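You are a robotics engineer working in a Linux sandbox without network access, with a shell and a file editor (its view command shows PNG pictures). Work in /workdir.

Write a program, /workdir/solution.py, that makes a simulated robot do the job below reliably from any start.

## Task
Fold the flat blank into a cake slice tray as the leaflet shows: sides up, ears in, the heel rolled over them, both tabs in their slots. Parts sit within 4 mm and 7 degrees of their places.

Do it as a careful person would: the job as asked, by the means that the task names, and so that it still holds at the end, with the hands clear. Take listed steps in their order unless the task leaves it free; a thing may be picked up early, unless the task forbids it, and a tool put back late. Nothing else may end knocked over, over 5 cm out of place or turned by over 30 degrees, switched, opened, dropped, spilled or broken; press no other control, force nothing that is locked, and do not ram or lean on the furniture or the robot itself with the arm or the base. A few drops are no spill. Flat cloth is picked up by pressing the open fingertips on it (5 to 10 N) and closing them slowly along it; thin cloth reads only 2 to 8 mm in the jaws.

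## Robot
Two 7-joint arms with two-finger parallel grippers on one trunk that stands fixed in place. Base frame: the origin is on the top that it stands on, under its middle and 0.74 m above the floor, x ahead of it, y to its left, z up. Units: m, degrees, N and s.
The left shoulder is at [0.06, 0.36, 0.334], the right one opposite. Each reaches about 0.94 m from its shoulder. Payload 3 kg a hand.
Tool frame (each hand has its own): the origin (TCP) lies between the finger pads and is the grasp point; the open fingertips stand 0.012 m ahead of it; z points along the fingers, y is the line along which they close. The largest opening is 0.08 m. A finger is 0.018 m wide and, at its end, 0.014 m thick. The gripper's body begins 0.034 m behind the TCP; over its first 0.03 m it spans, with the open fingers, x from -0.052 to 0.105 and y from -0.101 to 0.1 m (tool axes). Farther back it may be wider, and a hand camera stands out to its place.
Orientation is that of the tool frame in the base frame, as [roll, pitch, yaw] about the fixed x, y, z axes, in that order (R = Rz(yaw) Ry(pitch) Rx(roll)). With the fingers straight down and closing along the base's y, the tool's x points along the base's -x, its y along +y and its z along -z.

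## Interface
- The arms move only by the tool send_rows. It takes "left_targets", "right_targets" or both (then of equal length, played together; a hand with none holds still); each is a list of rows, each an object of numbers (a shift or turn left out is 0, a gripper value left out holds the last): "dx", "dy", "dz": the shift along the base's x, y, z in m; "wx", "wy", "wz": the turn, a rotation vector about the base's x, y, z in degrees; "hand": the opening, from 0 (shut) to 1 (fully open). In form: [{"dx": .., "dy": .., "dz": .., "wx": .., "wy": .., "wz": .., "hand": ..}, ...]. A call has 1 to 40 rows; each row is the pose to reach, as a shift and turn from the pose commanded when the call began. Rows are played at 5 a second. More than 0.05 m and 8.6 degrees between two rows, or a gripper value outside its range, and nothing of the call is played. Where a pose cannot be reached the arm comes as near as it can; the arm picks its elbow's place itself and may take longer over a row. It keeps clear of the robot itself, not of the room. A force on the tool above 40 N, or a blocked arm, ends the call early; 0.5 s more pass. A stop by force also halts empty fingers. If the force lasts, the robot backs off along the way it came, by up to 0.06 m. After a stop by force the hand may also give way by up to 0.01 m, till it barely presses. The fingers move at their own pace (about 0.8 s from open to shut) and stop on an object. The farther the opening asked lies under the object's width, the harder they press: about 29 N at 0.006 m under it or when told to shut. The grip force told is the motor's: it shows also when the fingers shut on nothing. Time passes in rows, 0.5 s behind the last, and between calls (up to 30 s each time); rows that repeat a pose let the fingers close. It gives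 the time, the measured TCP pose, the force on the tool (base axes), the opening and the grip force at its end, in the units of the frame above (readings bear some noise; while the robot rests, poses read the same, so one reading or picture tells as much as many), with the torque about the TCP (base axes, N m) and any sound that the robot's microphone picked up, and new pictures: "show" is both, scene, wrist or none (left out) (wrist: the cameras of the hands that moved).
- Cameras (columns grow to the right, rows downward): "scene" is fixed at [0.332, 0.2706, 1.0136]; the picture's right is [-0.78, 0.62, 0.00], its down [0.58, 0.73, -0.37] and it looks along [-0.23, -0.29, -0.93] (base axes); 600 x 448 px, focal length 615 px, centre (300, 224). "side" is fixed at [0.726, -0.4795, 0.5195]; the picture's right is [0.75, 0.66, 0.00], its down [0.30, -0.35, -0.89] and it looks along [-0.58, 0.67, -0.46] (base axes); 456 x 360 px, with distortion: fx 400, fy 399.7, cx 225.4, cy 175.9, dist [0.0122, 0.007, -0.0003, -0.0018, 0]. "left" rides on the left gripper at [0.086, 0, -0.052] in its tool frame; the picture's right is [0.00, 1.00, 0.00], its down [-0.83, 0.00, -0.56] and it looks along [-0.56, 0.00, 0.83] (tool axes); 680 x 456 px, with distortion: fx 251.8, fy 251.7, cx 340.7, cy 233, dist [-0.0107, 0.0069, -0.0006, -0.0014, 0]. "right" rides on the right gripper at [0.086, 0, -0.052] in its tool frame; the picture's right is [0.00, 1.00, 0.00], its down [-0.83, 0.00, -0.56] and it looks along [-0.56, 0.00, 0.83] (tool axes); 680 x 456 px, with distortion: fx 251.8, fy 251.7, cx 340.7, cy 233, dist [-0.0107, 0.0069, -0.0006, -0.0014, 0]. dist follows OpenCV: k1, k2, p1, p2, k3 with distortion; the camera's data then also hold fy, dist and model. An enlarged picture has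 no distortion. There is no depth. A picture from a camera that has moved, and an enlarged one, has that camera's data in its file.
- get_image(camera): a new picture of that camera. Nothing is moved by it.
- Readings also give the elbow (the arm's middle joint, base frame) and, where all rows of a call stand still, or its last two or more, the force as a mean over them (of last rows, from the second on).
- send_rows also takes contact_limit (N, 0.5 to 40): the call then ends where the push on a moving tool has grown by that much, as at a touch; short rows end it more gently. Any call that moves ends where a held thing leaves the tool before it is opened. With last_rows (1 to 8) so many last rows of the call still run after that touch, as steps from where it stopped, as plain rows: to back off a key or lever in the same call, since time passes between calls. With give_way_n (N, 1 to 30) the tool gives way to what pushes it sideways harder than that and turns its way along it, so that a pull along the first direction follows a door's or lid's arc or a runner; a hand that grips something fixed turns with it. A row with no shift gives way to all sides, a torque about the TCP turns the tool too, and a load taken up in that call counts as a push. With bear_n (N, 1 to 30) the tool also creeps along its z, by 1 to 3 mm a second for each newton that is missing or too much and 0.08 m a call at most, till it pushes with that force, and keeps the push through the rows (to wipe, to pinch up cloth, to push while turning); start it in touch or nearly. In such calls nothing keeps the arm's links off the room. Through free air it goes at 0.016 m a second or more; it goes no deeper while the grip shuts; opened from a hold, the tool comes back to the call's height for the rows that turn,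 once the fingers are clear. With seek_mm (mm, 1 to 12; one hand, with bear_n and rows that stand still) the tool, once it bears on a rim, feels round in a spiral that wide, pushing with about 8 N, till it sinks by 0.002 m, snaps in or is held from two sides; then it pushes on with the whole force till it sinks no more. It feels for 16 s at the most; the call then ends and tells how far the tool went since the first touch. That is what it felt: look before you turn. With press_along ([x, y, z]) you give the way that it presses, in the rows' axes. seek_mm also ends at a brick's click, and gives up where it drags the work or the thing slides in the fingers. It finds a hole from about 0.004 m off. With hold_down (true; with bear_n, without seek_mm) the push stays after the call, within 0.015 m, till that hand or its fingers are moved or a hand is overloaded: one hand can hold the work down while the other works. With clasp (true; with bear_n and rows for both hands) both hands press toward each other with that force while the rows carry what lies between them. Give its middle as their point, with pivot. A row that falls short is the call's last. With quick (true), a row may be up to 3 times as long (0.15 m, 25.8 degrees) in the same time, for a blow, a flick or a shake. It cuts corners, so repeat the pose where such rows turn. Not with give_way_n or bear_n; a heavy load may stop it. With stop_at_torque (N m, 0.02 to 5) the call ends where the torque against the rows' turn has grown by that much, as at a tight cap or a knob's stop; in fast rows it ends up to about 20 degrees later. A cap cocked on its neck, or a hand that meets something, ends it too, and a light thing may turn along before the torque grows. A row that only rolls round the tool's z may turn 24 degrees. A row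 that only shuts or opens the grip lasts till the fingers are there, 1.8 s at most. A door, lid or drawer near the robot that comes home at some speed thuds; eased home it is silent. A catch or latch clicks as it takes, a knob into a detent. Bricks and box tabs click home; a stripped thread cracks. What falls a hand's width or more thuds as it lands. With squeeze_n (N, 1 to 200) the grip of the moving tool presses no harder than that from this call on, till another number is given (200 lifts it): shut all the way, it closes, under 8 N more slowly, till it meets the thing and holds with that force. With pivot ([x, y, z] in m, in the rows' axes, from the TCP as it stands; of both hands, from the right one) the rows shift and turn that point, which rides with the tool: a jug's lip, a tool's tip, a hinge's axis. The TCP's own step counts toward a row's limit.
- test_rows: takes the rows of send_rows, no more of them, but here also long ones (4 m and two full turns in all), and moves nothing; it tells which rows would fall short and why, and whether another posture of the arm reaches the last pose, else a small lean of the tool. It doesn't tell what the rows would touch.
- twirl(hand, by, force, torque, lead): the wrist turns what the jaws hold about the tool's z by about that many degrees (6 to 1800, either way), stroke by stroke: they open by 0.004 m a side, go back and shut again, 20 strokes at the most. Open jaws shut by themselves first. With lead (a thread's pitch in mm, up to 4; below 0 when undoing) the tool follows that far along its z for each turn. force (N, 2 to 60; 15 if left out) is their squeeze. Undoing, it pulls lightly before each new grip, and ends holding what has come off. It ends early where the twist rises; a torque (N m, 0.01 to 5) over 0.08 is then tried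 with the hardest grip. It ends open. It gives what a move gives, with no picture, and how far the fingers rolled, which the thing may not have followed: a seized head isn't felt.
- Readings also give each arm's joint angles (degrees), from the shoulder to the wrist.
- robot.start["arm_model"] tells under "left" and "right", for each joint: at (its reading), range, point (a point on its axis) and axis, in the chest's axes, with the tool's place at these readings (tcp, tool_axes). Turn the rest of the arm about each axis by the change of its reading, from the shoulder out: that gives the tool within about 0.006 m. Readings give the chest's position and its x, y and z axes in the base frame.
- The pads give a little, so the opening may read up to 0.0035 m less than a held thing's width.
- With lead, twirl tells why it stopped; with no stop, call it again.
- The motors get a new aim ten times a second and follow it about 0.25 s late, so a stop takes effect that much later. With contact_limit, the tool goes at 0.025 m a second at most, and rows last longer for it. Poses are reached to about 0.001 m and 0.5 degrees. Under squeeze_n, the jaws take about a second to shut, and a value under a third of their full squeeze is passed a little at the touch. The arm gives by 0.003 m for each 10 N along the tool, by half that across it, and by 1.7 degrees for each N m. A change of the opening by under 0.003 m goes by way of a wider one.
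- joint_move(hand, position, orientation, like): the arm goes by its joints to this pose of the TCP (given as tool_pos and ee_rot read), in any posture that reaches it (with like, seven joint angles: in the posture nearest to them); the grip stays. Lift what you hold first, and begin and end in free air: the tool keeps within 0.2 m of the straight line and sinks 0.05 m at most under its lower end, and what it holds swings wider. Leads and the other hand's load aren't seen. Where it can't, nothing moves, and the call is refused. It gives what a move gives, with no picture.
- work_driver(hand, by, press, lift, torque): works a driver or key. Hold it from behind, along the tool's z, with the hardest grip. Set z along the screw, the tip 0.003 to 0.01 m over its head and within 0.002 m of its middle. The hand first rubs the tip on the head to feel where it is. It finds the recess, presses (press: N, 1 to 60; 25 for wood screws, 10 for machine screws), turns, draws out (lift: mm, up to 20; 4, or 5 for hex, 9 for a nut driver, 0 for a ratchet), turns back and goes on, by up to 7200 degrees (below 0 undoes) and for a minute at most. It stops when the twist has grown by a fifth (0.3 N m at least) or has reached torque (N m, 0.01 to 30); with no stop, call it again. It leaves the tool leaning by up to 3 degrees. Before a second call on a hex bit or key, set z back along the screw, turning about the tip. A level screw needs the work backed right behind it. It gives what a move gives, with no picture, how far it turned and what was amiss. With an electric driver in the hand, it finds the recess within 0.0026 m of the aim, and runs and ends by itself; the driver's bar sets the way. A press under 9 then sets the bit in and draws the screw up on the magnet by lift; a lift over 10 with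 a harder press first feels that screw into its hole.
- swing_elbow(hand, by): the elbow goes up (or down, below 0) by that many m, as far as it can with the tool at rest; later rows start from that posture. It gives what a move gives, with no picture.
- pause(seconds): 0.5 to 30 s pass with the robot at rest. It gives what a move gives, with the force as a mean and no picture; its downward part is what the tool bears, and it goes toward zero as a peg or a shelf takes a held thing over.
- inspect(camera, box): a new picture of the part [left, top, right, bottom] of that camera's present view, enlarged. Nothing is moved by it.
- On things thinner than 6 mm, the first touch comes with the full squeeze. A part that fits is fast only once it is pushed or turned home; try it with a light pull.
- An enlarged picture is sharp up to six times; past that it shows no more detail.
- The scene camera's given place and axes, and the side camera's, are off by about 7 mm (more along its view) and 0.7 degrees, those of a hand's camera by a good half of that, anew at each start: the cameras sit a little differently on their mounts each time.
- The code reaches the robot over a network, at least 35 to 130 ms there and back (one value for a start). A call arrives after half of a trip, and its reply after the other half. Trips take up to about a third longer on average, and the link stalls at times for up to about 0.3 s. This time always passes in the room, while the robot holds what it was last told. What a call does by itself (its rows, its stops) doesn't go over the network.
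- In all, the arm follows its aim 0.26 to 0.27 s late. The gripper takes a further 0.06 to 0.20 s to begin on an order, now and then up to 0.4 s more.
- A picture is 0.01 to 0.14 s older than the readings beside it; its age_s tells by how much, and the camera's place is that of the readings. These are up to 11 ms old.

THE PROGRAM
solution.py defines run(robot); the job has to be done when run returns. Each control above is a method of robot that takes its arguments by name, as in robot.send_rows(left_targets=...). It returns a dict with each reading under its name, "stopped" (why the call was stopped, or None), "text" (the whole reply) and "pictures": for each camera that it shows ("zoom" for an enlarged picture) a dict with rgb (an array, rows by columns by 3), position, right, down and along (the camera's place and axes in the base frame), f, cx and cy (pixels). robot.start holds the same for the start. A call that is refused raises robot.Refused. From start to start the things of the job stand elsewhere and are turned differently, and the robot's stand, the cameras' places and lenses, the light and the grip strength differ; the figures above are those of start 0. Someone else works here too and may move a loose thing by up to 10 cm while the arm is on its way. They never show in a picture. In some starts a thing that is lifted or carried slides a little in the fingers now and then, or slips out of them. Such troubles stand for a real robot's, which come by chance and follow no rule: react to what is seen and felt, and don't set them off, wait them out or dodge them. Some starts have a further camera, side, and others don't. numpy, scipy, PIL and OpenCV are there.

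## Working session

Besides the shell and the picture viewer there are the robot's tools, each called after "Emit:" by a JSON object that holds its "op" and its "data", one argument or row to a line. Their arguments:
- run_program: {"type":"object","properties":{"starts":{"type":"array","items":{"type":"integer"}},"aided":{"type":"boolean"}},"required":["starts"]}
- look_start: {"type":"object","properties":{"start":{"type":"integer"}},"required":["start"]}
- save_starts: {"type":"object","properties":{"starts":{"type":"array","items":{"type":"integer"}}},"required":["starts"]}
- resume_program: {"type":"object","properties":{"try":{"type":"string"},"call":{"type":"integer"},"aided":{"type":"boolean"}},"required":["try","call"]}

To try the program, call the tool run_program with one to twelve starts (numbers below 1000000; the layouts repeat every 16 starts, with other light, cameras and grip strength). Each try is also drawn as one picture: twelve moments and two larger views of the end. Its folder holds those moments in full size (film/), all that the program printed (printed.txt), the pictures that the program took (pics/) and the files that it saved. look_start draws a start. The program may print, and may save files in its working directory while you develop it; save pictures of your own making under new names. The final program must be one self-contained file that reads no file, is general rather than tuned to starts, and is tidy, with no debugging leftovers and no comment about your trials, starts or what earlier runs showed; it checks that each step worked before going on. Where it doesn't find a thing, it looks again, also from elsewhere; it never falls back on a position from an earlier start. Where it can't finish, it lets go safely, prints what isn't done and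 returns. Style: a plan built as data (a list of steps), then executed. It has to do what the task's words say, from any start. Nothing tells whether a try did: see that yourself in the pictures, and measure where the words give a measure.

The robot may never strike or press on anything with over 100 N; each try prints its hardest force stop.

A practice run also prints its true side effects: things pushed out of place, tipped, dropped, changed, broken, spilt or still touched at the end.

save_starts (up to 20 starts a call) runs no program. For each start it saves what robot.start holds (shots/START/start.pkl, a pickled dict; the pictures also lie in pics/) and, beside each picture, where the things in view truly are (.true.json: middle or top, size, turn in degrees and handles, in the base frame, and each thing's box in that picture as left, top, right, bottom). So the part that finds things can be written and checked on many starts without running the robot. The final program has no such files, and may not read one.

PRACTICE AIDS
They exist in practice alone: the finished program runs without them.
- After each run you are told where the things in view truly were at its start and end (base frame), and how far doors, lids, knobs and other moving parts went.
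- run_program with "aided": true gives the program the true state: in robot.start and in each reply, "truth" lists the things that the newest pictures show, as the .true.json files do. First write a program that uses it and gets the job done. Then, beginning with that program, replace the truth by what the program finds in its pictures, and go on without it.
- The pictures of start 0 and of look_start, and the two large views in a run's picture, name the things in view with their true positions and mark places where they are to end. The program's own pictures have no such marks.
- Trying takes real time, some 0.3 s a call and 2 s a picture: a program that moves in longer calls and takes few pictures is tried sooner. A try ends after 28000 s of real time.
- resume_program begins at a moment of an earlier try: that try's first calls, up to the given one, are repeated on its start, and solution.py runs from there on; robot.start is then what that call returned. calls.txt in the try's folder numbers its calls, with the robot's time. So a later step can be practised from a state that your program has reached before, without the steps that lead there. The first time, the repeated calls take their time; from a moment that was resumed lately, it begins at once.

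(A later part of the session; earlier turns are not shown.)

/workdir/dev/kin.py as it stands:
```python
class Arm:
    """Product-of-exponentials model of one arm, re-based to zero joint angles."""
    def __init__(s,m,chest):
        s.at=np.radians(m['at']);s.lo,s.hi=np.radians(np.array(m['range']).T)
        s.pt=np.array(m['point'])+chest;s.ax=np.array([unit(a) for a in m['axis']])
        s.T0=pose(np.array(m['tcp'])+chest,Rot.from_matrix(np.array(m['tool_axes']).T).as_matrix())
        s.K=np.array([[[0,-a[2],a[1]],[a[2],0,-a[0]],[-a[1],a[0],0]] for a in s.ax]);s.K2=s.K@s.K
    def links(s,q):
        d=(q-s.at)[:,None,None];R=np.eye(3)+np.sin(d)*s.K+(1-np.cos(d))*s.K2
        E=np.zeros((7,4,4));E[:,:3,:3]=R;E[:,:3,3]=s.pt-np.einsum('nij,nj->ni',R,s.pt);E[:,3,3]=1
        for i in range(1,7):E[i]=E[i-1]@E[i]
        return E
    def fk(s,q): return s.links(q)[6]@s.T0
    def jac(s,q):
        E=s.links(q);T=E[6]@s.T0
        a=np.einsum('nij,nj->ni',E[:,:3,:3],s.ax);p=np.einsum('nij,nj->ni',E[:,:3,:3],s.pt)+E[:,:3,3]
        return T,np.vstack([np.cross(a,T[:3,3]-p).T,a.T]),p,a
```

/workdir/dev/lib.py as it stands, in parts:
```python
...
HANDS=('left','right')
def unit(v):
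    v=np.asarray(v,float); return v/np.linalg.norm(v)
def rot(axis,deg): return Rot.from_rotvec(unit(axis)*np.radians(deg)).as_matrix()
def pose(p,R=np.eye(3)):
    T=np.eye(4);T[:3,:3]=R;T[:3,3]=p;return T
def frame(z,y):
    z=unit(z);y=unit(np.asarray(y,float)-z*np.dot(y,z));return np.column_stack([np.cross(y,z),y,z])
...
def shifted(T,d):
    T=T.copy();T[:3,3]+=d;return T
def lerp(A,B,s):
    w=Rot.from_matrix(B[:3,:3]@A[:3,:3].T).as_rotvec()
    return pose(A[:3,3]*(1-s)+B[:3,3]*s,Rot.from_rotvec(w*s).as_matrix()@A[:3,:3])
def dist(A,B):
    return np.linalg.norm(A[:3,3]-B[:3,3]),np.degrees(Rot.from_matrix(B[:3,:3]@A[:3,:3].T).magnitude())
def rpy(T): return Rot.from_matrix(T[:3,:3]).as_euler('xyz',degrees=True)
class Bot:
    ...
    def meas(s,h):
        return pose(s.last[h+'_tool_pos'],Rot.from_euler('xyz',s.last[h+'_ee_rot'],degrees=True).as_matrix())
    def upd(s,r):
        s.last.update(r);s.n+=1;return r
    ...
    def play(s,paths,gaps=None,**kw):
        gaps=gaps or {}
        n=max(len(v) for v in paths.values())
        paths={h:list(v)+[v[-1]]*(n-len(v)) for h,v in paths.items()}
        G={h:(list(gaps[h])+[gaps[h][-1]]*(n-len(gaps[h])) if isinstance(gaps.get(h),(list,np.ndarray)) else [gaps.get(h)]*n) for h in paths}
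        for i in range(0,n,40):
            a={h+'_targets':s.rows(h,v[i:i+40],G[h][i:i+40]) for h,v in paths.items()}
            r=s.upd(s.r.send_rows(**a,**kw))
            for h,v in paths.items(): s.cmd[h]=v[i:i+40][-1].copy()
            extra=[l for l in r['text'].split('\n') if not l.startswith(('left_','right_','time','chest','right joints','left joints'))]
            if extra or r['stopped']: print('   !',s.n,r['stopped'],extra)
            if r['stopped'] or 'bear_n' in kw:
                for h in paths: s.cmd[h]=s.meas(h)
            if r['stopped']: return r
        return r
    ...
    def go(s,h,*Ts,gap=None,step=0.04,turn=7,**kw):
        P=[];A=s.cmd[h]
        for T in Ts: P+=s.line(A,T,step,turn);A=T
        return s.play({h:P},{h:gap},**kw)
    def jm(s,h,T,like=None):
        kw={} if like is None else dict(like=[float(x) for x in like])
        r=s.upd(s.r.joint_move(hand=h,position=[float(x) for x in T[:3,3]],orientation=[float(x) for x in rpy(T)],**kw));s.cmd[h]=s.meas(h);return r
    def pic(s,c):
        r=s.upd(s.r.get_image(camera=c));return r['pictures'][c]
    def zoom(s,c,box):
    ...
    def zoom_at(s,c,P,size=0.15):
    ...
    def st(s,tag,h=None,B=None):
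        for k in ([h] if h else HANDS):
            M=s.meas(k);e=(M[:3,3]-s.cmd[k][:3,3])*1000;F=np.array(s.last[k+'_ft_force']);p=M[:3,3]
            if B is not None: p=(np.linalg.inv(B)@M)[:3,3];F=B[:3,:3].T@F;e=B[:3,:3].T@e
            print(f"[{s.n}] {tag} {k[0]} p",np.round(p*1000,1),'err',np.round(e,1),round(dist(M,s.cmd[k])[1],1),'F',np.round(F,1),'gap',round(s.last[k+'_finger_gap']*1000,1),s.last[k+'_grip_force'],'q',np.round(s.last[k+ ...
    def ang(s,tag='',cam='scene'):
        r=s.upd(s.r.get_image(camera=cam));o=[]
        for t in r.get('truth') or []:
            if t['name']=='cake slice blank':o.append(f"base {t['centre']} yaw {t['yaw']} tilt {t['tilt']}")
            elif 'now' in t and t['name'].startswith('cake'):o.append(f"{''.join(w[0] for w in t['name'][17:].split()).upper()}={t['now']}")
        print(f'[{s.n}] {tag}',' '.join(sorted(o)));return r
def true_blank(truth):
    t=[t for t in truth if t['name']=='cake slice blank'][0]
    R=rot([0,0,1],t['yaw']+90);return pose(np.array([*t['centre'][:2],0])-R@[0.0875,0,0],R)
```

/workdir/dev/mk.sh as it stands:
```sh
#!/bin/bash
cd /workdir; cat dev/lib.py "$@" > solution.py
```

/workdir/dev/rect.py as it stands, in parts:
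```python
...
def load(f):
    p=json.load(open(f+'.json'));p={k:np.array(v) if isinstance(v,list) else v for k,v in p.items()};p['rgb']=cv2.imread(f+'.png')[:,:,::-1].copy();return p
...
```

```bash
cd /workdir; cat >> dev/kin.py <<'EOF'
    def step(s,q,T,pull=0.0,ref=None,its=30):
        """Least-norm inverse kinematics from q; returns joints and the residual."""
        q=q.copy()
        for _ in range(its):
            C,J,_,_=s.jac(q)
            e=np.r_[T[:3,3]-C[:3,3],Rot.from_matrix(T[:3,:3]@C[:3,:3].T).as_rotvec()]
            P=J.T@np.linalg.inv(J@J.T+1e-5*np.eye(6));d=P@e
            if pull: d+=(np.eye(7)-P@J)@(pull*(ref-q))
            m=np.abs(d).max()
            if m>0.3:d*=0.3/m
            q=np.clip(q+d,s.lo,s.hi)
            if m<1e-4:break
        C=s.fk(q);d,a=dist(C,T)
        return q,d+a/300
EOF
python3 - <<'EOF'
exec(open('/workdir/dev/lib.py').read());exec(open('/workdir/dev/kin.py').read())
import pickle
s=pickle.load(open('shots/10/start.pkl','rb'))
A=Arm(s['arm_model']['right'],np.array(s['chest position']))
B=true_blank([dict(name='cake slice blank',centre=[0.233,0.068],yaw=-151)])
S=B@pose([0.0875,0.0288,0],rot([0,0,1],-17.3))@pose([-0.025,0,0])
R=S[:3,:3]@frame([0,0,-1],[0,-1,0])
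def P(y,z,roll=0): return pose((S@[0,y,z,1])[:3],rot(S[:3,0],roll)@R)
q=A.at.copy();T=A.fk(q)
for G in (P(0.022,0.12),P(0.022,0.02,-1),P(0.018,0.029,20)):
    for i in range(20): q,e=A.step(q,lerp(T,G,(i+1)/20))
    T=G;print(np.degrees(q).round(),e)
print('seen 45 32 17 130 -24 21 -20 ; 82 30 -18 134 -52 9 16')
EOF
```

```text
[ 40.  17.  24. 134. -14.  31. -27.] 5.4020860961646476e-11
[ 46.  32.  17. 130. -23.  21. -20.] 7.230075675959925e-09
[ 81.  30. -16. 134. -53.  10.  17.] 1.7197112198353733e-11
seen 45 32 17 130 -24 21 -20 ; 82 30 -18 134 -52 9 16
```

```bash
cd /workdir; cat > dev/dry.py <<'EOF'
#!/usr/bin/env python3
"""Kinematic dry run of solution.py on a saved start."""
import sys,pickle,json,io,contextlib
G={};exec(open('/workdir/dev/lib.py').read(),G);exec(open('/workdir/dev/kin.py').read(),G);globals().update({k:v for k,v in G.items() if not k.startswith('__')})
class Fake:
    class Refused(Exception):pass
    def __init__(s,n):
        s.start=pickle.load(open(f'/workdir/shots/{n}/start.pkl','rb'))
        s.start['truth']=json.load(open(f'/workdir/shots/{n}/pics/000_scene.true.json'))['things']
        s.A={h:Arm(s.start['arm_model'][h],np.array(s.start['chest position'])) for h in HANDS}
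        s.q={h:s.A[h].at.copy() for h in HANDS};s.cmd={h:s.A[h].fk(s.q[h]) for h in HANDS};s.gap={h:.08 for h in HANDS};s.n=0
    def reply(s):
        s.n+=1;r=dict(s.start);r['text']=''
        for h in HANDS:
            T=s.A[h].fk(s.q[h]);r[h+'_tool_pos']=list(T[:3,3]);r[h+'_ee_rot']=list(rpy(T));r[h+'_joint angles']=list(np.degrees(s.q[h]));r[h+'_finger_gap']=s.gap[h]
        r['pictures']=dict(r['pictures'],zoom=r['pictures']['scene']);return r
    def send_rows(s,**k):
        for h in HANDS:
            C=s.cmd[h].copy();worst=0;lim=99
            for r in k.get(h+'_targets',[]):
                T=pose(C[:3,3]+[r['dx'],r['dy'],r['dz']],Rot.from_rotvec(np.radians([r['wx'],r['wy'],r['wz']])).as_matrix()@C[:3,:3])
                s.q[h],e=s.A[h].step(s.q[h],T);s.cmd[h]=T;worst=max(worst,e)
                m=np.degrees(np.minimum(s.q[h]-s.A[h].lo,s.A[h].hi-s.q[h]));lim=min(lim,m.min())
                if 'hand' in r:s.gap[h]=r['hand']*.08
            if worst>1e-3 or lim<4: print('DRY',s.n+1,h,'err',round(worst,4),'margin',round(lim,1),np.degrees(s.q[h]).round(),file=sys.stderr)
        return s.reply()
    def __getattr__(s,k): return lambda **kw: s.reply()
if __name__=='__main__':
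    g={};exec(open('/workdir/solution.py').read(),g)
    f=Fake(int(sys.argv[1]))
    if len(sys.argv)>2: g['run'](f)
    else:
        with contextlib.redirect_stdout(io.StringIO()): g['run'](f)
    print('end',{h:np.degrees(f.q[h]).round() for h in HANDS})
EOF
chmod +x dev/dry.py
cat > dev/e3.py <<'EOF'
def run(robot):
    b=Bot(robot);B=true_blank(robot.start['truth'])
    S=B@pose([0.0875,-0.0288,0],rot([0,0,1],17.3+180))   # x toward heel, y outward
    RA=S[:3,:3]@frame([0,0,-1],[1,0,0]);RB=S[:3,:3]@frame([0,0,-1],[-1,0,0])
    print(RA,RB)
    def A(z): return pose((S@[0.03,-0.04,z,1])[:3],rot(S[:3,0],15)@RA)
    def P(y,z): return pose((S@[0.0,y+0.009,z+0.012,1])[:3],RB)
    b.go('left',A(0.33),gap=0.0);b.go('left',A(0.025));b.st('A','left',S)
    b.go('left',A(0.011),step=0.003);b.st('A','left',S)
    b.go('right',P(0.10,0.32),P(0.064,0.01),gap=0.0);b.st('B','right',S)
    b.go('right',P(0.064,-0.002),step=0.002);b.st('B','right',S)
    z=b.meas('right')[2,3]-0.012;print('table',z)
    z+=0.0001
    b.go('right',P(0.064,z));b.st('B','right',S)
    b.go('right',P(0.0565,z),step=0.002);b.st('push',None,S)
    for i in range(2):
        b.upd(robot.pause(seconds=1));b.st('wait','right',S)
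    b.ang('','right')
    b.zoom_at('side',S[:3,3],0.3)
    r=0.0555
    for a in (3,6,10,15,20,30):
        b.go('right',P(r*np.cos(np.radians(a)),z+r*np.sin(np.radians(a))),step=0.002);b.st(f'a{a}','right',S);b.ang('','right')
    b.zoom_at('side',S[:3,3],0.3)
    b.go('right',P(0.07,z+0.03));b.ang('','right')
EOF
dev/mk.sh dev/e3.py; dev/dry.py 12 v | grep -E '^\[[0-9]+\] (A|B|a30) |^.\[|end'
```

```text
[[ 0.723  -0.6909  0.    ]
 [-0.6909 -0.723   0.    ]
 [ 0.      0.     -1.    ]] [[-0.723   0.6909  0.    ]
 [ 0.6909  0.723   0.    ]
 [ 0.      0.     -1.    ]]
[2] A l p [ 29.9 -39.7  25. ] err [-0.1  0.3 -0. ] 0.0 F [ 0.1 -0.2  0.1] gap 0.0 0.1 q [-63 -30 154 143 112   1 119]
[3] A l p [ 29.9 -39.7  11. ] err [-0.1  0.3 -0. ] 0.0 F [ 0.1 -0.2  0.1] gap 0.0 0.1 q [-61 -33 152 142 117   3 116]
[4] B r p [-0.3 73.4 22. ] err [-0.3  0.4  0. ] 0.0 F [-0.6  1.2 -0.2] gap 0.0 0.0 q [ 38  19   7 157 -31   5 119]
[5] B r p [-0.3 73.4 10. ] err [-0.3  0.4  0. ] 0.0 F [-0.6  1.2 -0.2] gap 0.0 0.0 q [ 42  22   3 156 -30   2 119]
[6] B r p [-0.3 73.4 10.1] err [-0.3  0.4 -0. ] 0.0 F [-0.6  1.2 -0.2] gap 0.0 0.0 q [ 42  22   3 156 -30   2 119]
[22] a30 r p [-0.3 57.5 37.8] err [-0.3  0.4 -0. ] 0.0 F [-0.6  1.2 -0.2] gap 0.0 0.0 q [ 38  16  11 158 -25   7 116]
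end {'left': array([-61., -33., 152., 142., 117.,   3., 116.]), 'right': array([ 34.,  15.,  11., 159., -24.,   7., 113.])}DRY 1 left err 0.1184 margin 0.0 [-14. -99.  58. 150.  78. 105. 119.]
DRY 2 left err 0.1323 margin 0.0 [-63. -30. 154. 143. 112.   1. 119.]
DRY 3 left err 0.0 margin 0.7 [-61. -33. 152. 142. 117.   3. 116.]
DRY 4 right err 0.0 margin 0.0 [ 38.  19.   7. 157. -31.   5. 119.]
DRY 5 right err 0.0 margin 0.0 [ 42.  22.   3. 156. -30.   2. 119.]
DRY 6 right err 0.0 margin 0.0 [ 42.  22.   3. 156. -30.   2. 119.]
DRY 7 right err 0.0 margin 0.0 [ 43.  22.   3. 156. -29.   2. 119.]
DRY 12 right err 0.0 margin 0.1 [ 43.  21.   4. 157. -29.   3. 119.]
DRY 14 right err 0.0 margin 0.3 [ 42.  20.   5. 157. -28.   3. 119.]
DRY 16 right err 0.0 margin 0.6 [ 41.  19.   6. 157. -28.   4. 118.]
DRY 18 right err 0.0 margin 0.9 [ 40.  18.   7. 157. -27.   5. 118.]
DRY 20 right err 0.0 margin 1.3 [ 39.  17.   8. 158. -26.   6. 117.]
DRY 22 right err 0.0 margin 1.8 [ 38.  16.  11. 158. -25.   7. 116.]
```

```bash
cd /workdir; sed -i 's/RA=S\[:3,:3\]@frame(\[0,0,-1\],\[1,0,0\]);RB=S\[:3,:3\]@frame(\[0,0,-1\],\[-1,0,0\])/RA=S[:3,:3]@frame([0,0,-1],[-1,0,0]);RB=S[:3,:3]@frame([0,0,-1],[1,0,0])/; s/print(RA,RB)//' dev/e3.py; dev/mk.sh dev/e3.py; dev/dry.py 12 v 2>&1| grep -E '^\[[0-9]+\] (A|B|a30) |^.\[|end|DRY'
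```

```text
[2] A l p [ 29.9 -39.7  25. ] err [-0.1  0.3 -0. ] 0.0 F [ 0.1 -0.2  0.1] gap 0.0 0.1 q [-79 -25 154 160  -8 -16  43]
[3] A l p [ 29.9 -39.7  11. ] err [-0.1  0.3 -0. ] 0.0 F [ 0.1 -0.2  0.1] gap 0.0 0.1 q [-81 -28 156 159  -9 -18  44]
[4] B r p [-0.3 73.4 22. ] err [-0.3  0.4  0. ] 0.0 F [-0.6  1.2 -0.2] gap 0.0 0.0 q [ 46  18   2 158 -13   3 -74]
[5] B r p [-0.3 73.4 10. ] err [-0.3  0.4 -0. ] 0.0 F [-0.6  1.2 -0.2] gap 0.0 0.0 q [ 48  21   1 157 -14   1 -74]
[6] B r p [-0.3 73.4 10.1] err [-0.3  0.4 -0. ] 0.0 F [-0.6  1.2 -0.2] gap 0.0 0.0 q [ 48  21   1 157 -14   1 -74]
[22] a30 r p [-0.3 57.5 37.8] err [-0.3  0.4 -0. ] 0.0 F [-0.6  1.2 -0.2] gap 0.0 0.0 q [ 47  15   5 159 -12   6 -73]
end {'left': array([-81., -28., 156., 159.,  -9., -18.,  44.]), 'right': array([ 43.,  14.,   5., 160., -12.,   6., -76.])}
```

Emit:
{"op": "run_program", "data": {
  "starts": [12],
  "aided": true
}}

```text
start 12: the program ran to its end; ended at 30 s after 26 calls; force stops 0; side effects: slice is still touched; picture: runs/007_start12/film.png
truly, at the start (base frame, m): cake slice blank middle [0.219, 0.007, 0.001], turned -61.0 degrees; leaflet middle [0.525, -0.005, 0.133], turned -90.0 degrees
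truly, at the end (base frame, m): cake slice blank middle [0.218, 0.008, 0.001], turned -60.0 degrees; cake slice blank right side middle [0.255, -0.036, 0.005], turned to 7.7 degrees (shut 90.0, open 0.0); cake slice blank heel wall middle [0.116, -0.051, 0.001], turned to 0.0 degrees (shut 90.0, open 0.0); cake slice blank left side middle [0.198, 0.063, 0.001], turned to 0.1 degrees (shut 90.0, open 0.0); cake slice blank right ear middle [0.178, -0.119, 0.005], turned to 0.0 degrees (shut 107.0, open 0.0); cake slice blank left ear middle [0.087, 0.037, 0.001], turned to 0.0 degrees (shut 107.0, open 0.0); cake slice blank wall top middle [0.088, -0.067, 0.001], turned to -0.0 degrees (shut 90.0, open 0.0); cake slice blank inner wall middle [0.062, -0.082, 0.001], turned to -0.0 degrees (shut 90.0, open 0.0); leaflet middle [0.525, -0.005, 0.133], turned -90.0 degrees
truly, parts that move: cake slice blank heel wall turns from 90 (shut) to 0 (open) degrees: -0 at the start, -0 to -0 on the way, 0 at the end; cake slice blank left side turns from 90 (shut) to 0 (open) degrees: -0 at the start, -0 to 0.1 on the way, 0.1 at the end; cake slice blank right side turns from 90 (shut) to 0 (open) degrees: -0 at the start, -0 to 27.8 on the way, 7.7 at the end; cake slice blank left ear turns from 107 (shut) to 0 (open) degrees: -0 at the start, -0 to -0 on the way, 0 at the end; cake slice blank right ear turns from 107 (shut) to 0 (open) degrees: -0 at the start, -0 to -0 on the way, 0 at the end; cake slice blank wall top turns from 90 (shut) to 0 (open) degrees: -0 at the start, -0 to -0 on the way, -0 at the end; cake slice blank inner wall turns from 90 (shut) to 0 (open) degrees: -0 at the start, -0 to -0 on the way, -0 at the end
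0.8]']
[6] B r p [-1.  72.8 12.4] err [-1.  -0.2  0.1] 0.1 F [-0.1 -0.3  0.2] gap 0.0 34.3 q [ 49  21   1 158 -12   2 -75]
   ! 7 None ['head pan, tilt: [-11.5, 70.8]']
[7] push l p [ 31.  -40.7  15.9] err [ 1.  -0.7  4.9] 0.3 F [ 0.5 -5.3 14.3] gap 0.1 31.8 q [-79 -27 153 159 -13 -17  48]
[7] push r p [-0.5 68.4 12.5] err [-0.5  2.9  0.2] 0.5 F [-1.6 12.7  1.1] gap 0.0 34.6 q [ 50  21   0 158 -12   2 -74]
[8] wait r p [-0.5 68.3 12.5] err [-0.5  2.8  0.2] 0.5 F [-1.2 11.6  3.9] gap 0.0 33.7 q [ 50  21   0 158 -12   2 -74]
[9] wait r p [-0.5 68.2 12.5] err [-0.5  2.7  0.2] 0.5 F [-1.9 10.8  3.1] gap 0.0 33.8 q [ 50  21   0 158 -12   2 -74]
[10]  HW=0.0 IW=-0.0 LE=0.0 LS=0.0 RE=0.0 RS=0.0 WT=-0.0 base [0.219, 0.008, 0.001] yaw -60.0 tilt 0
   ! 12 None ['head pan, tilt: [-11.5, 70.8]']
[12] a3 r p [-0.7 67.7 14.8] err [-0.7  3.3 -0.4] 0.5 F [-0.5 10.3  0. ] gap 0.0 33.8 q [ 50  20   0 158 -12   2 -74]
[13]  HW=0.0 IW=-0.0 LE=0.0 LS=0.0 RE=0.0 RS=2.4 WT=-0.0 base [0.218, 0.008, 0.001] yaw -60.0 tilt 0
   ! 14 None ['head pan, tilt: [-11.5, 70.8]']
[14] a6 r p [-0.4 67.2 18.3] err [-0.4  3.   0.2] 0.5 F [-2.6  8.3 -0.3] gap 0.0 34.0 q [ 50  19   0 158 -12   3 -74]
[15]  HW=0.0 IW=-0.0 LE=0.0 LS=0.0 RE=0.0 RS=5.6 WT=-0.0 base [0.218, 0.008, 0.001] yaw -60.0 tilt 0
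   ! 16 None ['head pan, tilt: [-11.5, 70.8]']
[16] a10 r p [-0.7 66.3 22.2] err [-0.7  2.7  0.3] 0.6 F [-1.9 12.   1.1] gap 0.0 34.2 q [ 50  18   1 158 -12   3 -74]
[17]  HW=0.0 IW=-0.0 LE=0.0 LS=0.0 RE=0.0 RS=9.4 WT=-0.0 base [0.218, 0.009, 0.001] yaw -60.0 tilt 0
   ! 18 None ['head pan, tilt: [-11.5, 70.8]']
[18] a15 r p [-0.7 65.3 26.2] err [-0.7  2.7 -0.5] 0.6 F [-1.6 11.7  0.5] gap 0.0 34.0 q [ 50  18   1 158 -11   4 -74]
[19]  HW=0.0 IW=-0.0 LE=0.0 LS=0.0 RE=0.0 RS=13.8 WT=-0.0 base [0.218, 0.009, 0.001] yaw -60.0 tilt 0
   ! 20 None ['head pan, tilt: [-11.5, 70.8]']
[20] a20 r p [-0.6 63.8 31.2] err [-0.6  2.7 -0.1] 0.5 F [-0.9  8.9  1.2] gap 0.0 34.2 q [ 49  16   2 159 -11   5 -74]
[21]  HW=0.0 IW=-0.0 LE=0.0 LS=0.0 RE=0.0 RS=18.5 WT=-0.0 base [0.217, 0.009, 0.001] yaw -60.0 tilt 0
   ! 22 None ['head pan, tilt: [-11.5, 70.8]']
[22] a30 r p [-0.6 60.1 40.2] err [-0.6  3.   0.2] 0.5 F [ 0.8 12.5  5.3] gap 0.0 34.2 q [ 49  14   3 159 -11   7 -74]
[23]  HW=0.0 IW=-0.0 LE=0.0 LS=0.0 RE=0.0 RS=27.8 WT=-0.0 base [0.217, 0.009, 0.001] yaw -60.0 tilt 0
   ! 25 None ['head pan, tilt: [-11.5, 70.8]']
[26]  HW=0.0 IW=-0.0 LE=0.0 LS=0.1 RE=0.0 RS=7.7 WT=-0.0 base [0.218, 0.008, 0.001] yaw -60.0 tilt 0
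```

```bash
cd /workdir; sed -i "s/'right joints','left joints'))/'right joints','left joints','head pan','stops so far','stopped in'))/" dev/lib.py; tail -5 runs/007_start12/calls.txt; cat > dev/e4.py <<'EOF'
def run(robot):
    b=Bot(robot);B=true_blank([dict(name='cake slice blank',centre=[0.218,0.008],yaw=-60)])
    S=B@pose([0.0875,-0.0288,0],rot([0,0,1],17.3+180))   # x toward heel, y outward
    RB=S[:3,:3]@frame([0,0,-1],[1,0,0])
    def P(y,z,tilt=0):
        R=rot(S[:3,0],-tilt)@RB
        return pose((S@[-0.02,y,z,1])[:3]-R@[-0.009,0,0.012],R)
    def arc(a):
        t=np.radians(a)
        if a<=90: return P(0.059*np.cos(t)+0.001,0.059*np.sin(t)-0.005)
        return P(0.052*np.cos(t)+0.001,0.052*np.sin(t),min(25,a-90))
    def back():
        b.go('right',shifted(b.cmd['right'],S[:3,1]*0.035))
    b.go('right',P(0.07,0.003),P(0.0585,0.003),step=0.005)
    a0=8
    for a1,hold in ((50,0),(70,0),(70,20),(90,0),(110,0)):
        b.go('right',*[shifted(arc(a),-S[:3,1]*(0.002 if a<40 else 0)) for a in np.arange(a0,a1+1,2)],step=0.01)
        if hold: b.upd(robot.pause(seconds=hold))
        b.play({'right':[b.cmd['right']]*6});b.st(f'a{a1}','right',S);b.ang(f'at {a1}','right')
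        if a1==110: b.zoom_at('side',S[:3,3],0.35)
        back();b.ang('free','right');b.upd(robot.pause(seconds=10));b.ang('later','right')
        a0=a1-30
    b.go('left',shifted(b.cmd['left'],[0,0.03,0.1]));b.ang('end','right')
EOF
dev/mk.sh dev/e4.py
```

```text
22 28.7 s send_rows
23 28.8 s get_image
24 28.9 s inspect
25 29.7 s send_rows
26 29.8 s get_image
```

Emit:
{"op": "resume_program", "data": {
  "try": "007_start12",
  "call": 26,
  "aided": true
}}

```text
start 12: the program ran to its end; ended at 151 s after 41 calls; force stops 0; side effects: none; picture: runs/008_start12/film.png
truly, at the start (base frame, m): cake slice blank middle [0.219, 0.007, 0.001], turned -61.0 degrees; leaflet middle [0.525, -0.005, 0.133], turned -90.0 degrees
truly, at the end (base frame, m): cake slice blank middle [0.219, 0.008, 0.001], turned -60.0 degrees; cake slice blank right side middle [0.253, -0.034, 0.017], turned to 31.9 degrees (shut 90.0, open 0.0); cake slice blank left side middle [0.199, 0.063, 0.001], turned to 0.1 degrees (shut 90.0, open 0.0); cake slice blank right ear middle [0.176, -0.117, 0.016], turned to 0.0 degrees (shut 107.0, open 0.0); cake slice blank heel wall middle [0.117, -0.051, 0.001], turned to 0.0 degrees (shut 90.0, open 0.0); cake slice blank left ear middle [0.089, 0.037, 0.001], turned to 0.0 degrees (shut 107.0, open 0.0); cake slice blank wall top middle [0.089, -0.068, 0.001], turned to -0.0 degrees (shut 90.0, open 0.0); cake slice blank inner wall middle [0.063, -0.083, 0.001], turned to -0.0 degrees (shut 90.0, open 0.0); leaflet middle [0.525, -0.005, 0.133], turned -90.0 degrees
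truly, parts that move: cake slice blank heel wall turns from 90 (shut) to 0 (open) degrees: -0 at the start, -0 to -0 on the way, 0 at the end; cake slice blank left side turns from 90 (shut) to 0 (open) degrees: -0 at the start, -0 to 0.1 on the way, 0.1 at the end; cake slice blank right side turns from 90 (shut) to 0 (open) degrees: -0 at the start, -0 to 70.2 on the way, 31.9 at the end; cake slice blank left ear turns from 107 (shut) to 0 (open) degrees: -0 at the start, -0 to -0 on the way, 0 at the end; cake slice blank right ear turns from 107 (shut) to 0 (open) degrees: -0 at the start, -0 to -0 on the way, 0 at the end; cake slice blank wall top turns from 90 (shut) to 0 (open) degrees: -0 at the start, -0 to -0 on the way, -0 at the end; cake slice blank inner wall turns from 90 (shut) to 0 (open) degrees: -0 at the start, -0 to -0 on the way, -0 at the end
[3] a50 r p [-20.   47.4  53.3] err [ 0.  -0.5  1.1] 0.2 F [-1.7  3.3  1.1] gap 0.0 34.1 q [ 47  14   7 156 -10  11 -74]
[4] at 50 HW=0.0 IW=-0.0 LE=0.0 LS=0.1 RE=0.0 RS=50.9 WT=-0.0 base [0.218, 0.008, 0.001] yaw -60.0 tilt 0
[6] free HW=0.0 IW=-0.0 LE=0.0 LS=0.1 RE=0.0 RS=23.7 WT=-0.0 base [0.218, 0.008, 0.001] yaw -60.0 tilt 0
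[8] later HW=0.0 IW=-0.0 LE=0.0 LS=0.1 RE=0.0 RS=23.7 WT=-0.0 base [0.218, 0.008, 0.001] yaw -60.0 tilt 0
[10] a70 r p [-20.3  30.7  62.4] err [-0.3  0.5 -0. ] 0.1 F [ 1.1  0.2 -0.6] gap 0.0 34.5 q [ 47  12   9 156  -9  13 -73]
[11] at 70 HW=0.0 IW=-0.0 LE=0.0 LS=0.1 RE=0.0 RS=70.1 WT=-0.0 base [0.218, 0.008, 0.001] yaw -60.0 tilt 0
[13] free HW=0.0 IW=-0.0 LE=0.0 LS=0.1 RE=0.0 RS=35.6 WT=-0.0 base [0.218, 0.008, 0.001] yaw -60.0 tilt 0
[15] later HW=0.0 IW=-0.0 LE=0.0 LS=0.1 RE=0.0 RS=35.6 WT=-0.0 base [0.219, 0.008, 0.001] yaw -60.0 tilt 0
[18] a70 r p [-20.   30.5  63.2] err [-0.   0.3  0.8] 0.1 F [0.  0.3 0. ] gap 0.0 34.0 q [ 49  12   7 156  -7  13 -74]
[19] at 70 HW=0.0 IW=-0.0 LE=0.0 LS=0.1 RE=0.0 RS=32.9 WT=-0.0 base [0.219, 0.007, 0.001] yaw -60.0 tilt 0
[21] free HW=0.0 IW=-0.0 LE=0.0 LS=0.1 RE=0.0 RS=32.9 WT=-0.0 base [0.219, 0.007, 0.001] yaw -60.0 tilt 0
[23] later HW=0.0 IW=-0.0 LE=0.0 LS=0.1 RE=0.0 RS=32.8 WT=-0.0 base [0.219, 0.007, 0.001] yaw -60.0 tilt 0
[25] a90 r p [-20.6  13.3  65.8] err [-0.6  3.3 -0.2] 1.0 F [ 0.4  9.6 -0.2] gap 0.0 34.4 q [ 42  12  16 155 -10  13 -70]
[26] at 90 HW=0.0 IW=-0.0 LE=0.0 LS=0.1 RE=0.0 RS=31.9 WT=-0.0 base [0.219, 0.007, 0.001] yaw -60.0 tilt 0
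[28] free HW=0.0 IW=-0.0 LE=0.0 LS=0.1 RE=0.0 RS=31.9 WT=-0.0 base [0.219, 0.007, 0.001] yaw -60.0 tilt 0
[30] later HW=0.0 IW=-0.0 LE=0.0 LS=0.1 RE=0.0 RS=31.9 WT=-0.0 base [0.219, 0.007, 0.001] yaw -60.0 tilt 0
[32] a110 r p [-20.2  -4.1  57.5] err [-0.2  0.1  0.4] 0.3 F [ 0.3  3.7 -1.6] gap 0.0 34.1 q [ -1  25  53 156   4   8 -92]
[33] at 110 HW=0.0 IW=-0.0 LE=0.0 LS=0.1 RE=0.0 RS=31.9 WT=-0.0 base [0.219, 0.007, 0.001] yaw -60.0 tilt 0
[37] free HW=0.0 IW=-0.0 LE=0.0 LS=0.1 RE=0.0 RS=31.9 WT=-0.0 base [0.219, 0.007, 0.001] yaw -60.0 tilt 0
[39] later HW=0.0 IW=-0.0 LE=0.0 LS=0.1 RE=0.0 RS=31.9 WT=-0.0 base [0.219, 0.007, 0.001] yaw -60.0 tilt 0
[41] end HW=0.0 IW=-0.0 LE=0.0 LS=0.1 RE=0.0 RS=31.9 WT=-0.0 base [0.219, 0.008, 0.001] yaw -60.0 tilt 0
```

```bash
cd /workdir; cat > dev/e4.py <<'EOF'
def run(robot):
    b=Bot(robot);B=true_blank(robot.start['truth'])
    S=B@pose([0.0875,-0.0288,0],rot([0,0,1],17.3+180))   # x toward heel, y outward
    RB=S[:3,:3]@frame([0,0,-1],[1,0,0]);RA=S[:3,:3]@frame([0,0,-1],[-1,0,0])
    def A(z): return pose((S@[0.04,-0.07,z,1])[:3],rot(S[:3,0],28)@RA)
    def P(y,z,tilt=0):
        R=rot(S[:3,0],-tilt)@RB
        return pose((S@[-0.02,y,z,1])[:3]-R@[-0.009,0,0.012],R)
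    def arc(a):
        t=np.radians(a)
        if a<=90: return P(0.059*np.cos(t)+0.001-(0.003 if a<40 else 0),max(0.0004,0.059*np.sin(t)-min(0.012,max(0,a-30)*0.0003)))
        return P(0.047*np.cos(t)+0.001,0.047*np.sin(t)+0.001)
    b.go('left',A(0.33),gap=0.0);b.go('left',A(0.03));b.go('left',A(0.0125),step=0.003);b.st('A','left',S)
    b.go('right',P(0.10,0.32),P(0.064,0.01),gap=0.0);b.go('right',P(0.064,0.0004),arc(0),step=0.002)
    a0=0
    for a1,hold in ((70,0),(70,60),(90,0),(110,0),(130,0),(150,0),(170,0)):
        b.go('right',*[arc(a) for a in np.arange(a0,a1+1,3 if a0==0 else 5)],arc(a1),step=0.01)
        for i in range(hold//30): b.upd(robot.pause(seconds=30))
        b.play({'right':[b.cmd['right']]*6});b.st(f'a{a1}','right',S);b.ang(f'at {a1}','right')
        if a1==150: b.zoom_at('side',S[:3,3],0.35)
        b.go('right',*[arc(a) for a in np.arange(a1,70,-5)],P(0.03,0.03),P(0.065,0.02),step=0.01)
        b.ang('free','right')
        b.go('right',P(0.05,0.02),P(0.03,0.035) if a1<150 else P(0.03,0.04),step=0.01)
        a0=70
    b.go('right',P(0.07,0.02),P(0.07,0.15))
    b.go('left',shifted(b.cmd['left'],[0,0.03,0.1]));b.ang('end','right')
EOF
dev/mk.sh dev/e4.py; dev/dry.py 7 v 2>&1| grep -E '^\[[0-9]+\] (A|B|a150) |^.\[|end|DRY';  dev/dry.py 12 v 2>&1| grep -E '^\[[0-9]+\] (A|B|a150) |^.\[|end|DRY'
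```

```text
DRY 4 right err 0.0 margin 2.7 [ 50.  17.  -1. 164. -33.  -0.  33.]
[3] A l p [ 40.1 -70.1  12.5] err [ 0.1 -0.1 -0. ] 0.0 F [1.1 1.1 0.9] gap 0.0 0.1 q [  51   21   -1  149   81   28 -159]
[39] a150 r p [-20.2 -30.6  36.6] err [-0.2  0.1  0.1] 0.0 F [ 0.6  0.4 -0.3] gap 0.0 0.0 q [ 33  21  17 148 -28  14  26]
[53] end LS=-0.0 RS=-0.0 base [0.293, -0.001, 0.001] yaw -148.0 tilt 0
end {'left': array([  51.,   -2.,   -6.,  161.,   57.,   33., -139.]), 'right': array([ 24., -25.,  41., 169.,  29.,  34., -12.])}
DRY 2 left err 0.0 margin 0.4 [-50. -36. 140. 166.  -0. -32.  55.]
DRY 3 left err 0.0138 margin 0.0 [-53. -41. 143. 164.  -0. -33.  57.]
DRY 52 left err 0.0352 margin 0.0 [-13. -15. 107. 174.  23. -20.  30.]
[3] A l p [ 34.  -71.8   8.3] err [-6.  -1.8 -4.2] 1.9 F [ 0.1 -0.2  0.1] gap 0.0 0.1 q [-53 -41 143 164   0 -33  57]
[39] a150 r p [-20.3 -30.3  36.5] err [-0.3  0.4 -0. ] 0.0 F [-0.6  1.2 -0.2] gap 0.0 0.0 q [ 56  19   7 152 -13  10 -60]
[53] end base [0.219, 0.007, 0.001] yaw -61.0 tilt 0
end {'left': array([-13., -15., 107., 174.,  23., -20.,  30.]), 'right': array([ 34.,  -9.,  18., 158.,   5.,  30., -89.])}
```

```bash
cd /workdir; python3 - <<'EOF'
s=open('dev/e4.py').read()
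s=s.replace("rot(S[:3,0],28)@RA","rot(S[:3,0],16)@RA").replace("A(0.0125)","A(0.0115)")
s=s.replace("((70,0),(70,60),(90,0),(110,0),(130,0),(150,0),(170,0))","((70,0),(70,60),(90,0),(110,0),(125,0))")
s=s.replace("""    b.go('right',P(0.07,0.02),P(0.07,0.15))
    b.go('left',shifted(b.cmd['left'],[0,0.03,0.1]));b.ang('end','right')
""","""    b.go('right',*[arc(a) for a in np.arange(70,126,5)],step=0.01)
    b.go('left',shifted(b.cmd['left'],[0.03,0.0,0.02]),shifted(b.cmd['left'],[0.1,0.1,0.2]));b.ang('A off','right')
    for a in (140,155,165,175):
        b.go('right',arc(a),step=0.003);b.st(f'a{a}','right',S);b.ang(f'at {a}','right')
    b.zoom_at('side',S[:3,3],0.35)
    b.go('right',*[arc(a) for a in np.arange(175,100,-5)],P(0.02,0.07),P(0.02,0.12),step=0.01);b.ang('free','right')
    b.upd(robot.pause(seconds=30));b.ang('later','right')
""")
open('dev/e4.py','w').write(s)
EOF
dev/mk.sh dev/e4.py; dev/dry.py 12 v 2>&1| grep -E '^\[[0-9]+\] (A|B|a150) |^.\[|end|DRY'
```

```text
DRY 39 left err 0.0398 margin 0.0 [ 37. -38.  27. 174.  29.  25.  -7.]
[3] A l p [ 39.9 -69.7  11.5] err [-0.1  0.3 -0. ] 0.0 F [ 0.1 -0.2  0.1] gap 0.0 0.1 q [-70 -29 150 162 -10 -21  51]
[40] A off base [0.219, 0.007, 0.001] yaw -61.0 tilt 0
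end {'left': array([ 37., -38.,  27., 174.,  29.,  25.,  -7.]), 'right': array([ 44.,  -2.,  14., 157.,   1.,  25., -79.])}
```

Emit:
{"op": "run_program", "data": {
  "starts": [12],
  "aided": true
}}

```text
start 12: the program ran to its end; ended at 174 s after 53 calls; force stops 2, the hardest at 49 N; side effects: slice is still touched; picture: runs/009_start12/film.png
truly, at the start (base frame, m): cake slice blank middle [0.219, 0.007, 0.001], turned -61.0 degrees; leaflet middle [0.525, -0.005, 0.133], turned -90.0 degrees
truly, at the end (base frame, m): cake slice blank middle [0.181, 0.039, 0.001], turned -49.0 degrees; cake slice blank right side middle [0.206, 0.015, 0.031], turned to 78.3 degrees (shut 90.0, open 0.0); cake slice blank heel wall middle [0.092, -0.038, 0.001], turned to 0.0 degrees (shut 90.0, open 0.0); cake slice blank left side middle [0.151, 0.089, 0.001], turned to 0.4 degrees (shut 90.0, open 0.0); cake slice blank right ear middle [0.147, -0.082, 0.029], turned to -1.1 degrees (shut 107.0, open 0.0); cake slice blank wall top middle [0.068, -0.059, 0.001], turned to -0.0 degrees (shut 90.0, open 0.0); cake slice blank left ear middle [0.048, 0.043, 0.001], turned to 0.2 degrees (shut 107.0, open 0.0); cake slice blank inner wall middle [0.045, -0.079, 0.001], turned to -0.0 degrees (shut 90.0, open 0.0); leaflet middle [0.525, -0.005, 0.133], turned -90.0 degrees
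truly, parts that move: cake slice blank heel wall turns from 90 (shut) to 0 (open) degrees: -0 at the start, -0 to 0.2 on the way, 0 at the end; cake slice blank left ear turns from 107 (shut) to 0 (open) degrees: -0 at the start, -0 to 0.2 on the way, 0.2 at the end; cake slice blank left side turns from 90 (shut) to 0 (open) degrees: -0 at the start, -0 to 0.5 on the way, 0.4 at the end; cake slice blank wall top turns from 90 (shut) to 0 (open) degrees: -0 at the start, -0 to -0 on the way, -0 at the end; cake slice blank right side turns from 90 (shut) to 0 (open) degrees: -0 at the start, -0 to 140.4 on the way, 78.3 at the end; cake slice blank right ear turns from 107 (shut) to 0 (open) degrees: -0 at the start, -4.1 to -0 on the way, -1.1 at the end; cake slice blank inner wall turns from 90 (shut) to 0 (open) degrees: -0 at the start, -0 to -0 on the way, -0 at the end
.0 base [0.215, 0.014, 0.001] yaw -56.0 tilt 0
[27] a110 r p [-20.   -6.2  56.7] err [-0.  -0.2 -0.5] 0.2 F [0.2 0.7 1.5] gap 0.0 34.3 q [ 51  14   9 154 -10  13 -65]
[28] at 110 HW=0.1 IW=-0.0 LE=0.0 LS=0.1 RE=0.0 RS=102.1 WT=-0.0 base [0.215, 0.014, 0.001] yaw -56.0 tilt 0
[30] free HW=0.1 IW=-0.0 LE=0.0 LS=0.1 RE=0.0 RS=54.8 WT=-0.0 base [0.215, 0.013, 0.001] yaw -56.0 tilt 0
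[33] a125 r p [-20.  -15.8  51.9] err [-0.   1.2  0.4] 0.2 F [-0.1  1.   1.5] gap 0.0 33.6 q [ 54  15   8 153 -10  12 -64]
[34] at 125 HW=0.1 IW=-0.0 LE=0.0 LS=0.1 RE=0.0 RS=116.0 WT=-0.0 base [0.215, 0.013, 0.001] yaw -56.0 tilt 0
[36] free HW=0.1 IW=-0.0 LE=0.0 LS=0.1 RE=0.0 RS=64.1 WT=-0.0 base [0.215, 0.013, 0.001] yaw -56.0 tilt 0
   ! 39 None ['left hand out of reach, approached as far as the arm can: row 1 (row 1: the arm would meet the other arm; short by 0.037 m and 0.0 degrees)']
[40] A off HW=0.1 IW=-0.0 LE=0.0 LS=0.1 RE=0.0 RS=117.4 WT=-0.0 base [0.215, 0.013, 0.001] yaw -56.0 tilt 0
[41] a140 r p [-20.  -22.1  46.1] err [0.  3.9 2.9] 1.8 F [-0.2 14.3 12.1] gap 0.0 34.0 q [ 47  17  14 152 -12  12 -64]
[42] at 140 HW=0.1 IW=-0.0 LE=0.0 LS=0.1 RE=0.0 RS=127.2 WT=-0.0 base [0.215, 0.014, 0.001] yaw -56.0 tilt 0
   ! 43 stopped in row 5 (right hand): the force on the tool passed its limit at 44 N (the readings are from after the stop) (hand on the other arm); the commanded pose is now the measured one []
[43] a155 r p [-20.8 -25.   43.1] err [0. 0. 0.] 0.0 F [0.3 0.8 1. ] gap 0.0 0.2 q [ 40  18  20 151 -14  13 -65]
[44] at 155 HW=0.1 IW=-0.0 LE=0.1 LS=0.2 RE=0.0 RS=127.6 WT=-0.0 base [0.212, 0.016, 0.001] yaw -55.0 tilt 0
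   ! 45 stopped in row 7 (right hand): the force on the tool passed its limit at 49 N (the readings are from after the stop) (hand on the other arm); the commanded pose is now the measured one []
[45] a165 r p [-23.3 -25.5  38. ] err [0. 0. 0.] 0.0 F [-1.3  4.   0.9] gap 0.0 0.4 q [ 41  20  19 151 -15  13 -63]
[46] at 165 HW=0.2 IW=-0.0 LE=0.2 LS=0.4 RE=0.0 RS=122.4 WT=-0.0 base [0.205, 0.023, 0.001] yaw -54.0 tilt 0
[47] a175 r p [-23.1 -31.2  25.3] err [-3.1  5.6  8.2] 2.0 F [-1.8 28.5 23.6] gap 0.4 1.0 q [ 48  22  13 150 -21   8 -56]
[48] at 175 HW=0.1 IW=-0.0 LE=0.2 LS=0.5 RE=-3.6 RS=140.2 WT=-0.0 base [0.201, 0.027, 0.001] yaw -53.0 tilt 0
[51] free HW=0.0 IW=-0.0 LE=0.2 LS=0.5 RE=-1.2 RS=78.3 WT=-0.0 base [0.181, 0.039, 0.001] yaw -49.0 tilt 0
[53] later HW=0.0 IW=-0.0 LE=0.2 LS=0.4 RE=-1.1 RS=78.3 WT=-0.0 base [0.181, 0.039, 0.001] yaw -49.0 tilt 0
```

```bash
cd /workdir; head -14 runs/009_start12/printed.txt | cut -c1-200; ls runs dev; dev/m.py last 2 600 zoom
```

```text
[3] A l p [ 40.8 -69.6  16.1] err [0.8 0.4 4.6] 0.3 F [-3.3 -0.8 13.5] gap 0.1 31.7 q [-67 -29 146 162 -16 -21  56]
[7] a70 r p [-23.3  35.4  63.3] err [-3.3  5.3  7.9] 0.4 F [ 0.7 14.9 23.1] gap 0.0 33.9 q [ 46  12   9 156  -9  12 -72]
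[8] at 70 HW=0.0 IW=-0.0 LE=0.0 LS=0.1 RE=0.0 RS=57.7 WT=-0.0 base [0.216, 0.012, 0.001] yaw -58.0 tilt 0
[10] free HW=0.1 IW=-0.0 LE=0.0 LS=0.1 RE=0.0 RS=25.2 WT=-0.0 base [0.215, 0.011, 0.001] yaw -58.0 tilt 0
[15] a70 r p [-19.8  30.   55.4] err [ 0.2 -0.2 -0. ] 0.2 F [-0.6  2.1  1.2] gap 0.0 34.0 q [ 49  13   7 156  -8  12 -72]
[16] at 70 HW=0.1 IW=-0.0 LE=0.0 LS=0.1 RE=0.0 RS=63.5 WT=-0.0 base [0.215, 0.013, 0.001] yaw -56.0 tilt 0
[18] free HW=0.1 IW=-0.0 LE=0.0 LS=0.1 RE=0.0 RS=35.4 WT=-0.0 base [0.215, 0.013, 0.001] yaw -56.0 tilt 0
[21] a90 r p [-20.4  10.7  59.8] err [-0.4  0.7  0.8] 0.2 F [-0.5  0.6  0.7] gap 0.0 34.0 q [ 50  13   9 155  -9  13 -69]
[22] at 90 HW=0.1 IW=-0.0 LE=0.0 LS=0.1 RE=0.0 RS=82.9 WT=-0.0 base [0.215, 0.014, 0.001] yaw -56.0 tilt 0
[24] free HW=0.1 IW=-0.0 LE=0.0 LS=0.1 RE=0.0 RS=43.7 WT=-0.0 base [0.215, 0.014, 0.001] yaw -56.0 tilt 0
[27] a110 r p [-20.   -6.2  56.7] err [-0.  -0.2 -0.5] 0.2 F [0.2 0.7 1.5] gap 0.0 34.3 q [ 51  14   9 154 -10  13 -65]
[28] at 110 HW=0.1 IW=-0.0 LE=0.0 LS=0.1 RE=0.0 RS=102.1 WT=-0.0 base [0.215, 0.014, 0.001] yaw -56.0 tilt 0
[30] free HW=0.1 IW=-0.0 LE=0.0 LS=0.1 RE=0.0 RS=54.8 WT=-0.0 base [0.215, 0.013, 0.001] yaw -56.0 tilt 0
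[33] a125 r p [-20.  -15.8  51.9] err [-0.   1.2  0.4] 0.2 F [-0.1  1.   1.5] gap 0.0 33.6 q [ 54  15   8 153 -10  12 -64]
dev:
dry.py
e1.py
e2.py
e3.py
e4.py
kin.py
lib.py
m.py
mk.sh
rect.py

runs:
002_start14
003_start10
004_start10
005_start10
006_start10
007_start12
008_start12
009_start12
/workdir/runs/009_start12 ['061_zoom.png']
```

View /workdir/view/a.png

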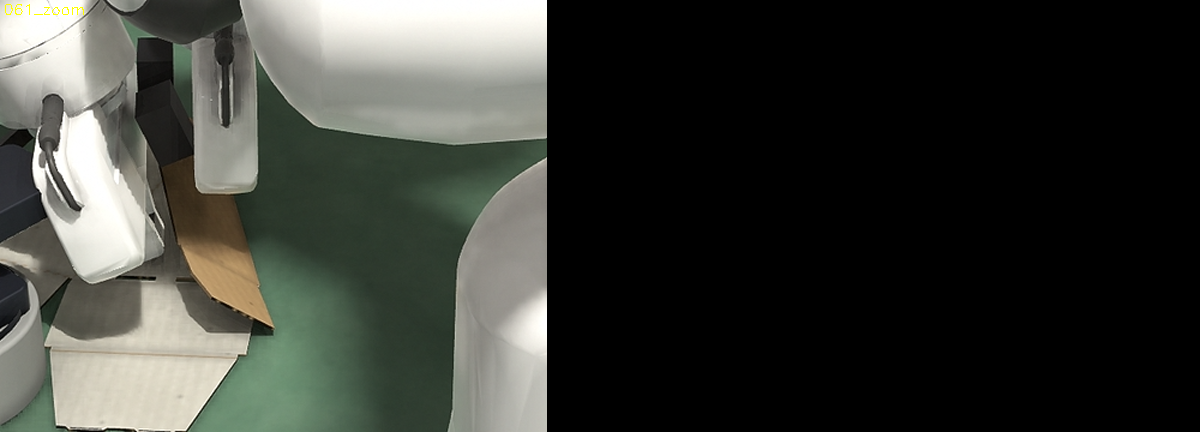

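```bash
cd /workdir
cat > dev/e5.py <<'EOF'
def camR(along,right):
    a=unit(along);r=unit(np.asarray(right,float)-a*np.dot(right,a));d=np.cross(a,r)
    return np.column_stack([r,d,a])@np.column_stack([[0,1,0],[-.827,0,-.562],[-.562,0,.827]]).T
def run(robot):
    b=Bot(robot)
    # left hand poses in front of the right hand's camera
    R=camR([0,1,0],[1,0,0]);R=Rot.from_matrix(R).as_matrix()
    c=np.array([0.5,0.42,0.25])
    T=pose(c+[0,-0.42,0.03]-R@[.086,0,-.052],R)
    b.jm('right',T);b.st('cam','right')
    for yaw,g in ((0,0.0),(-90,0.0),(-90,0.08)):
        b.go('left',pose(c,rot([0,0,1],yaw)@frame([0,0,-1],[0,1,0])),gap=g);b.st('obj','left')
        print('POSE',b.meas('left').tolist())
        b.zoom_at('right',c+[0,0,0.1],0.5);b.zoom_at('right',c+[0,0,0.02],0.22)
EOF
dev/mk.sh dev/e5.py
```

```text
(no output)
```

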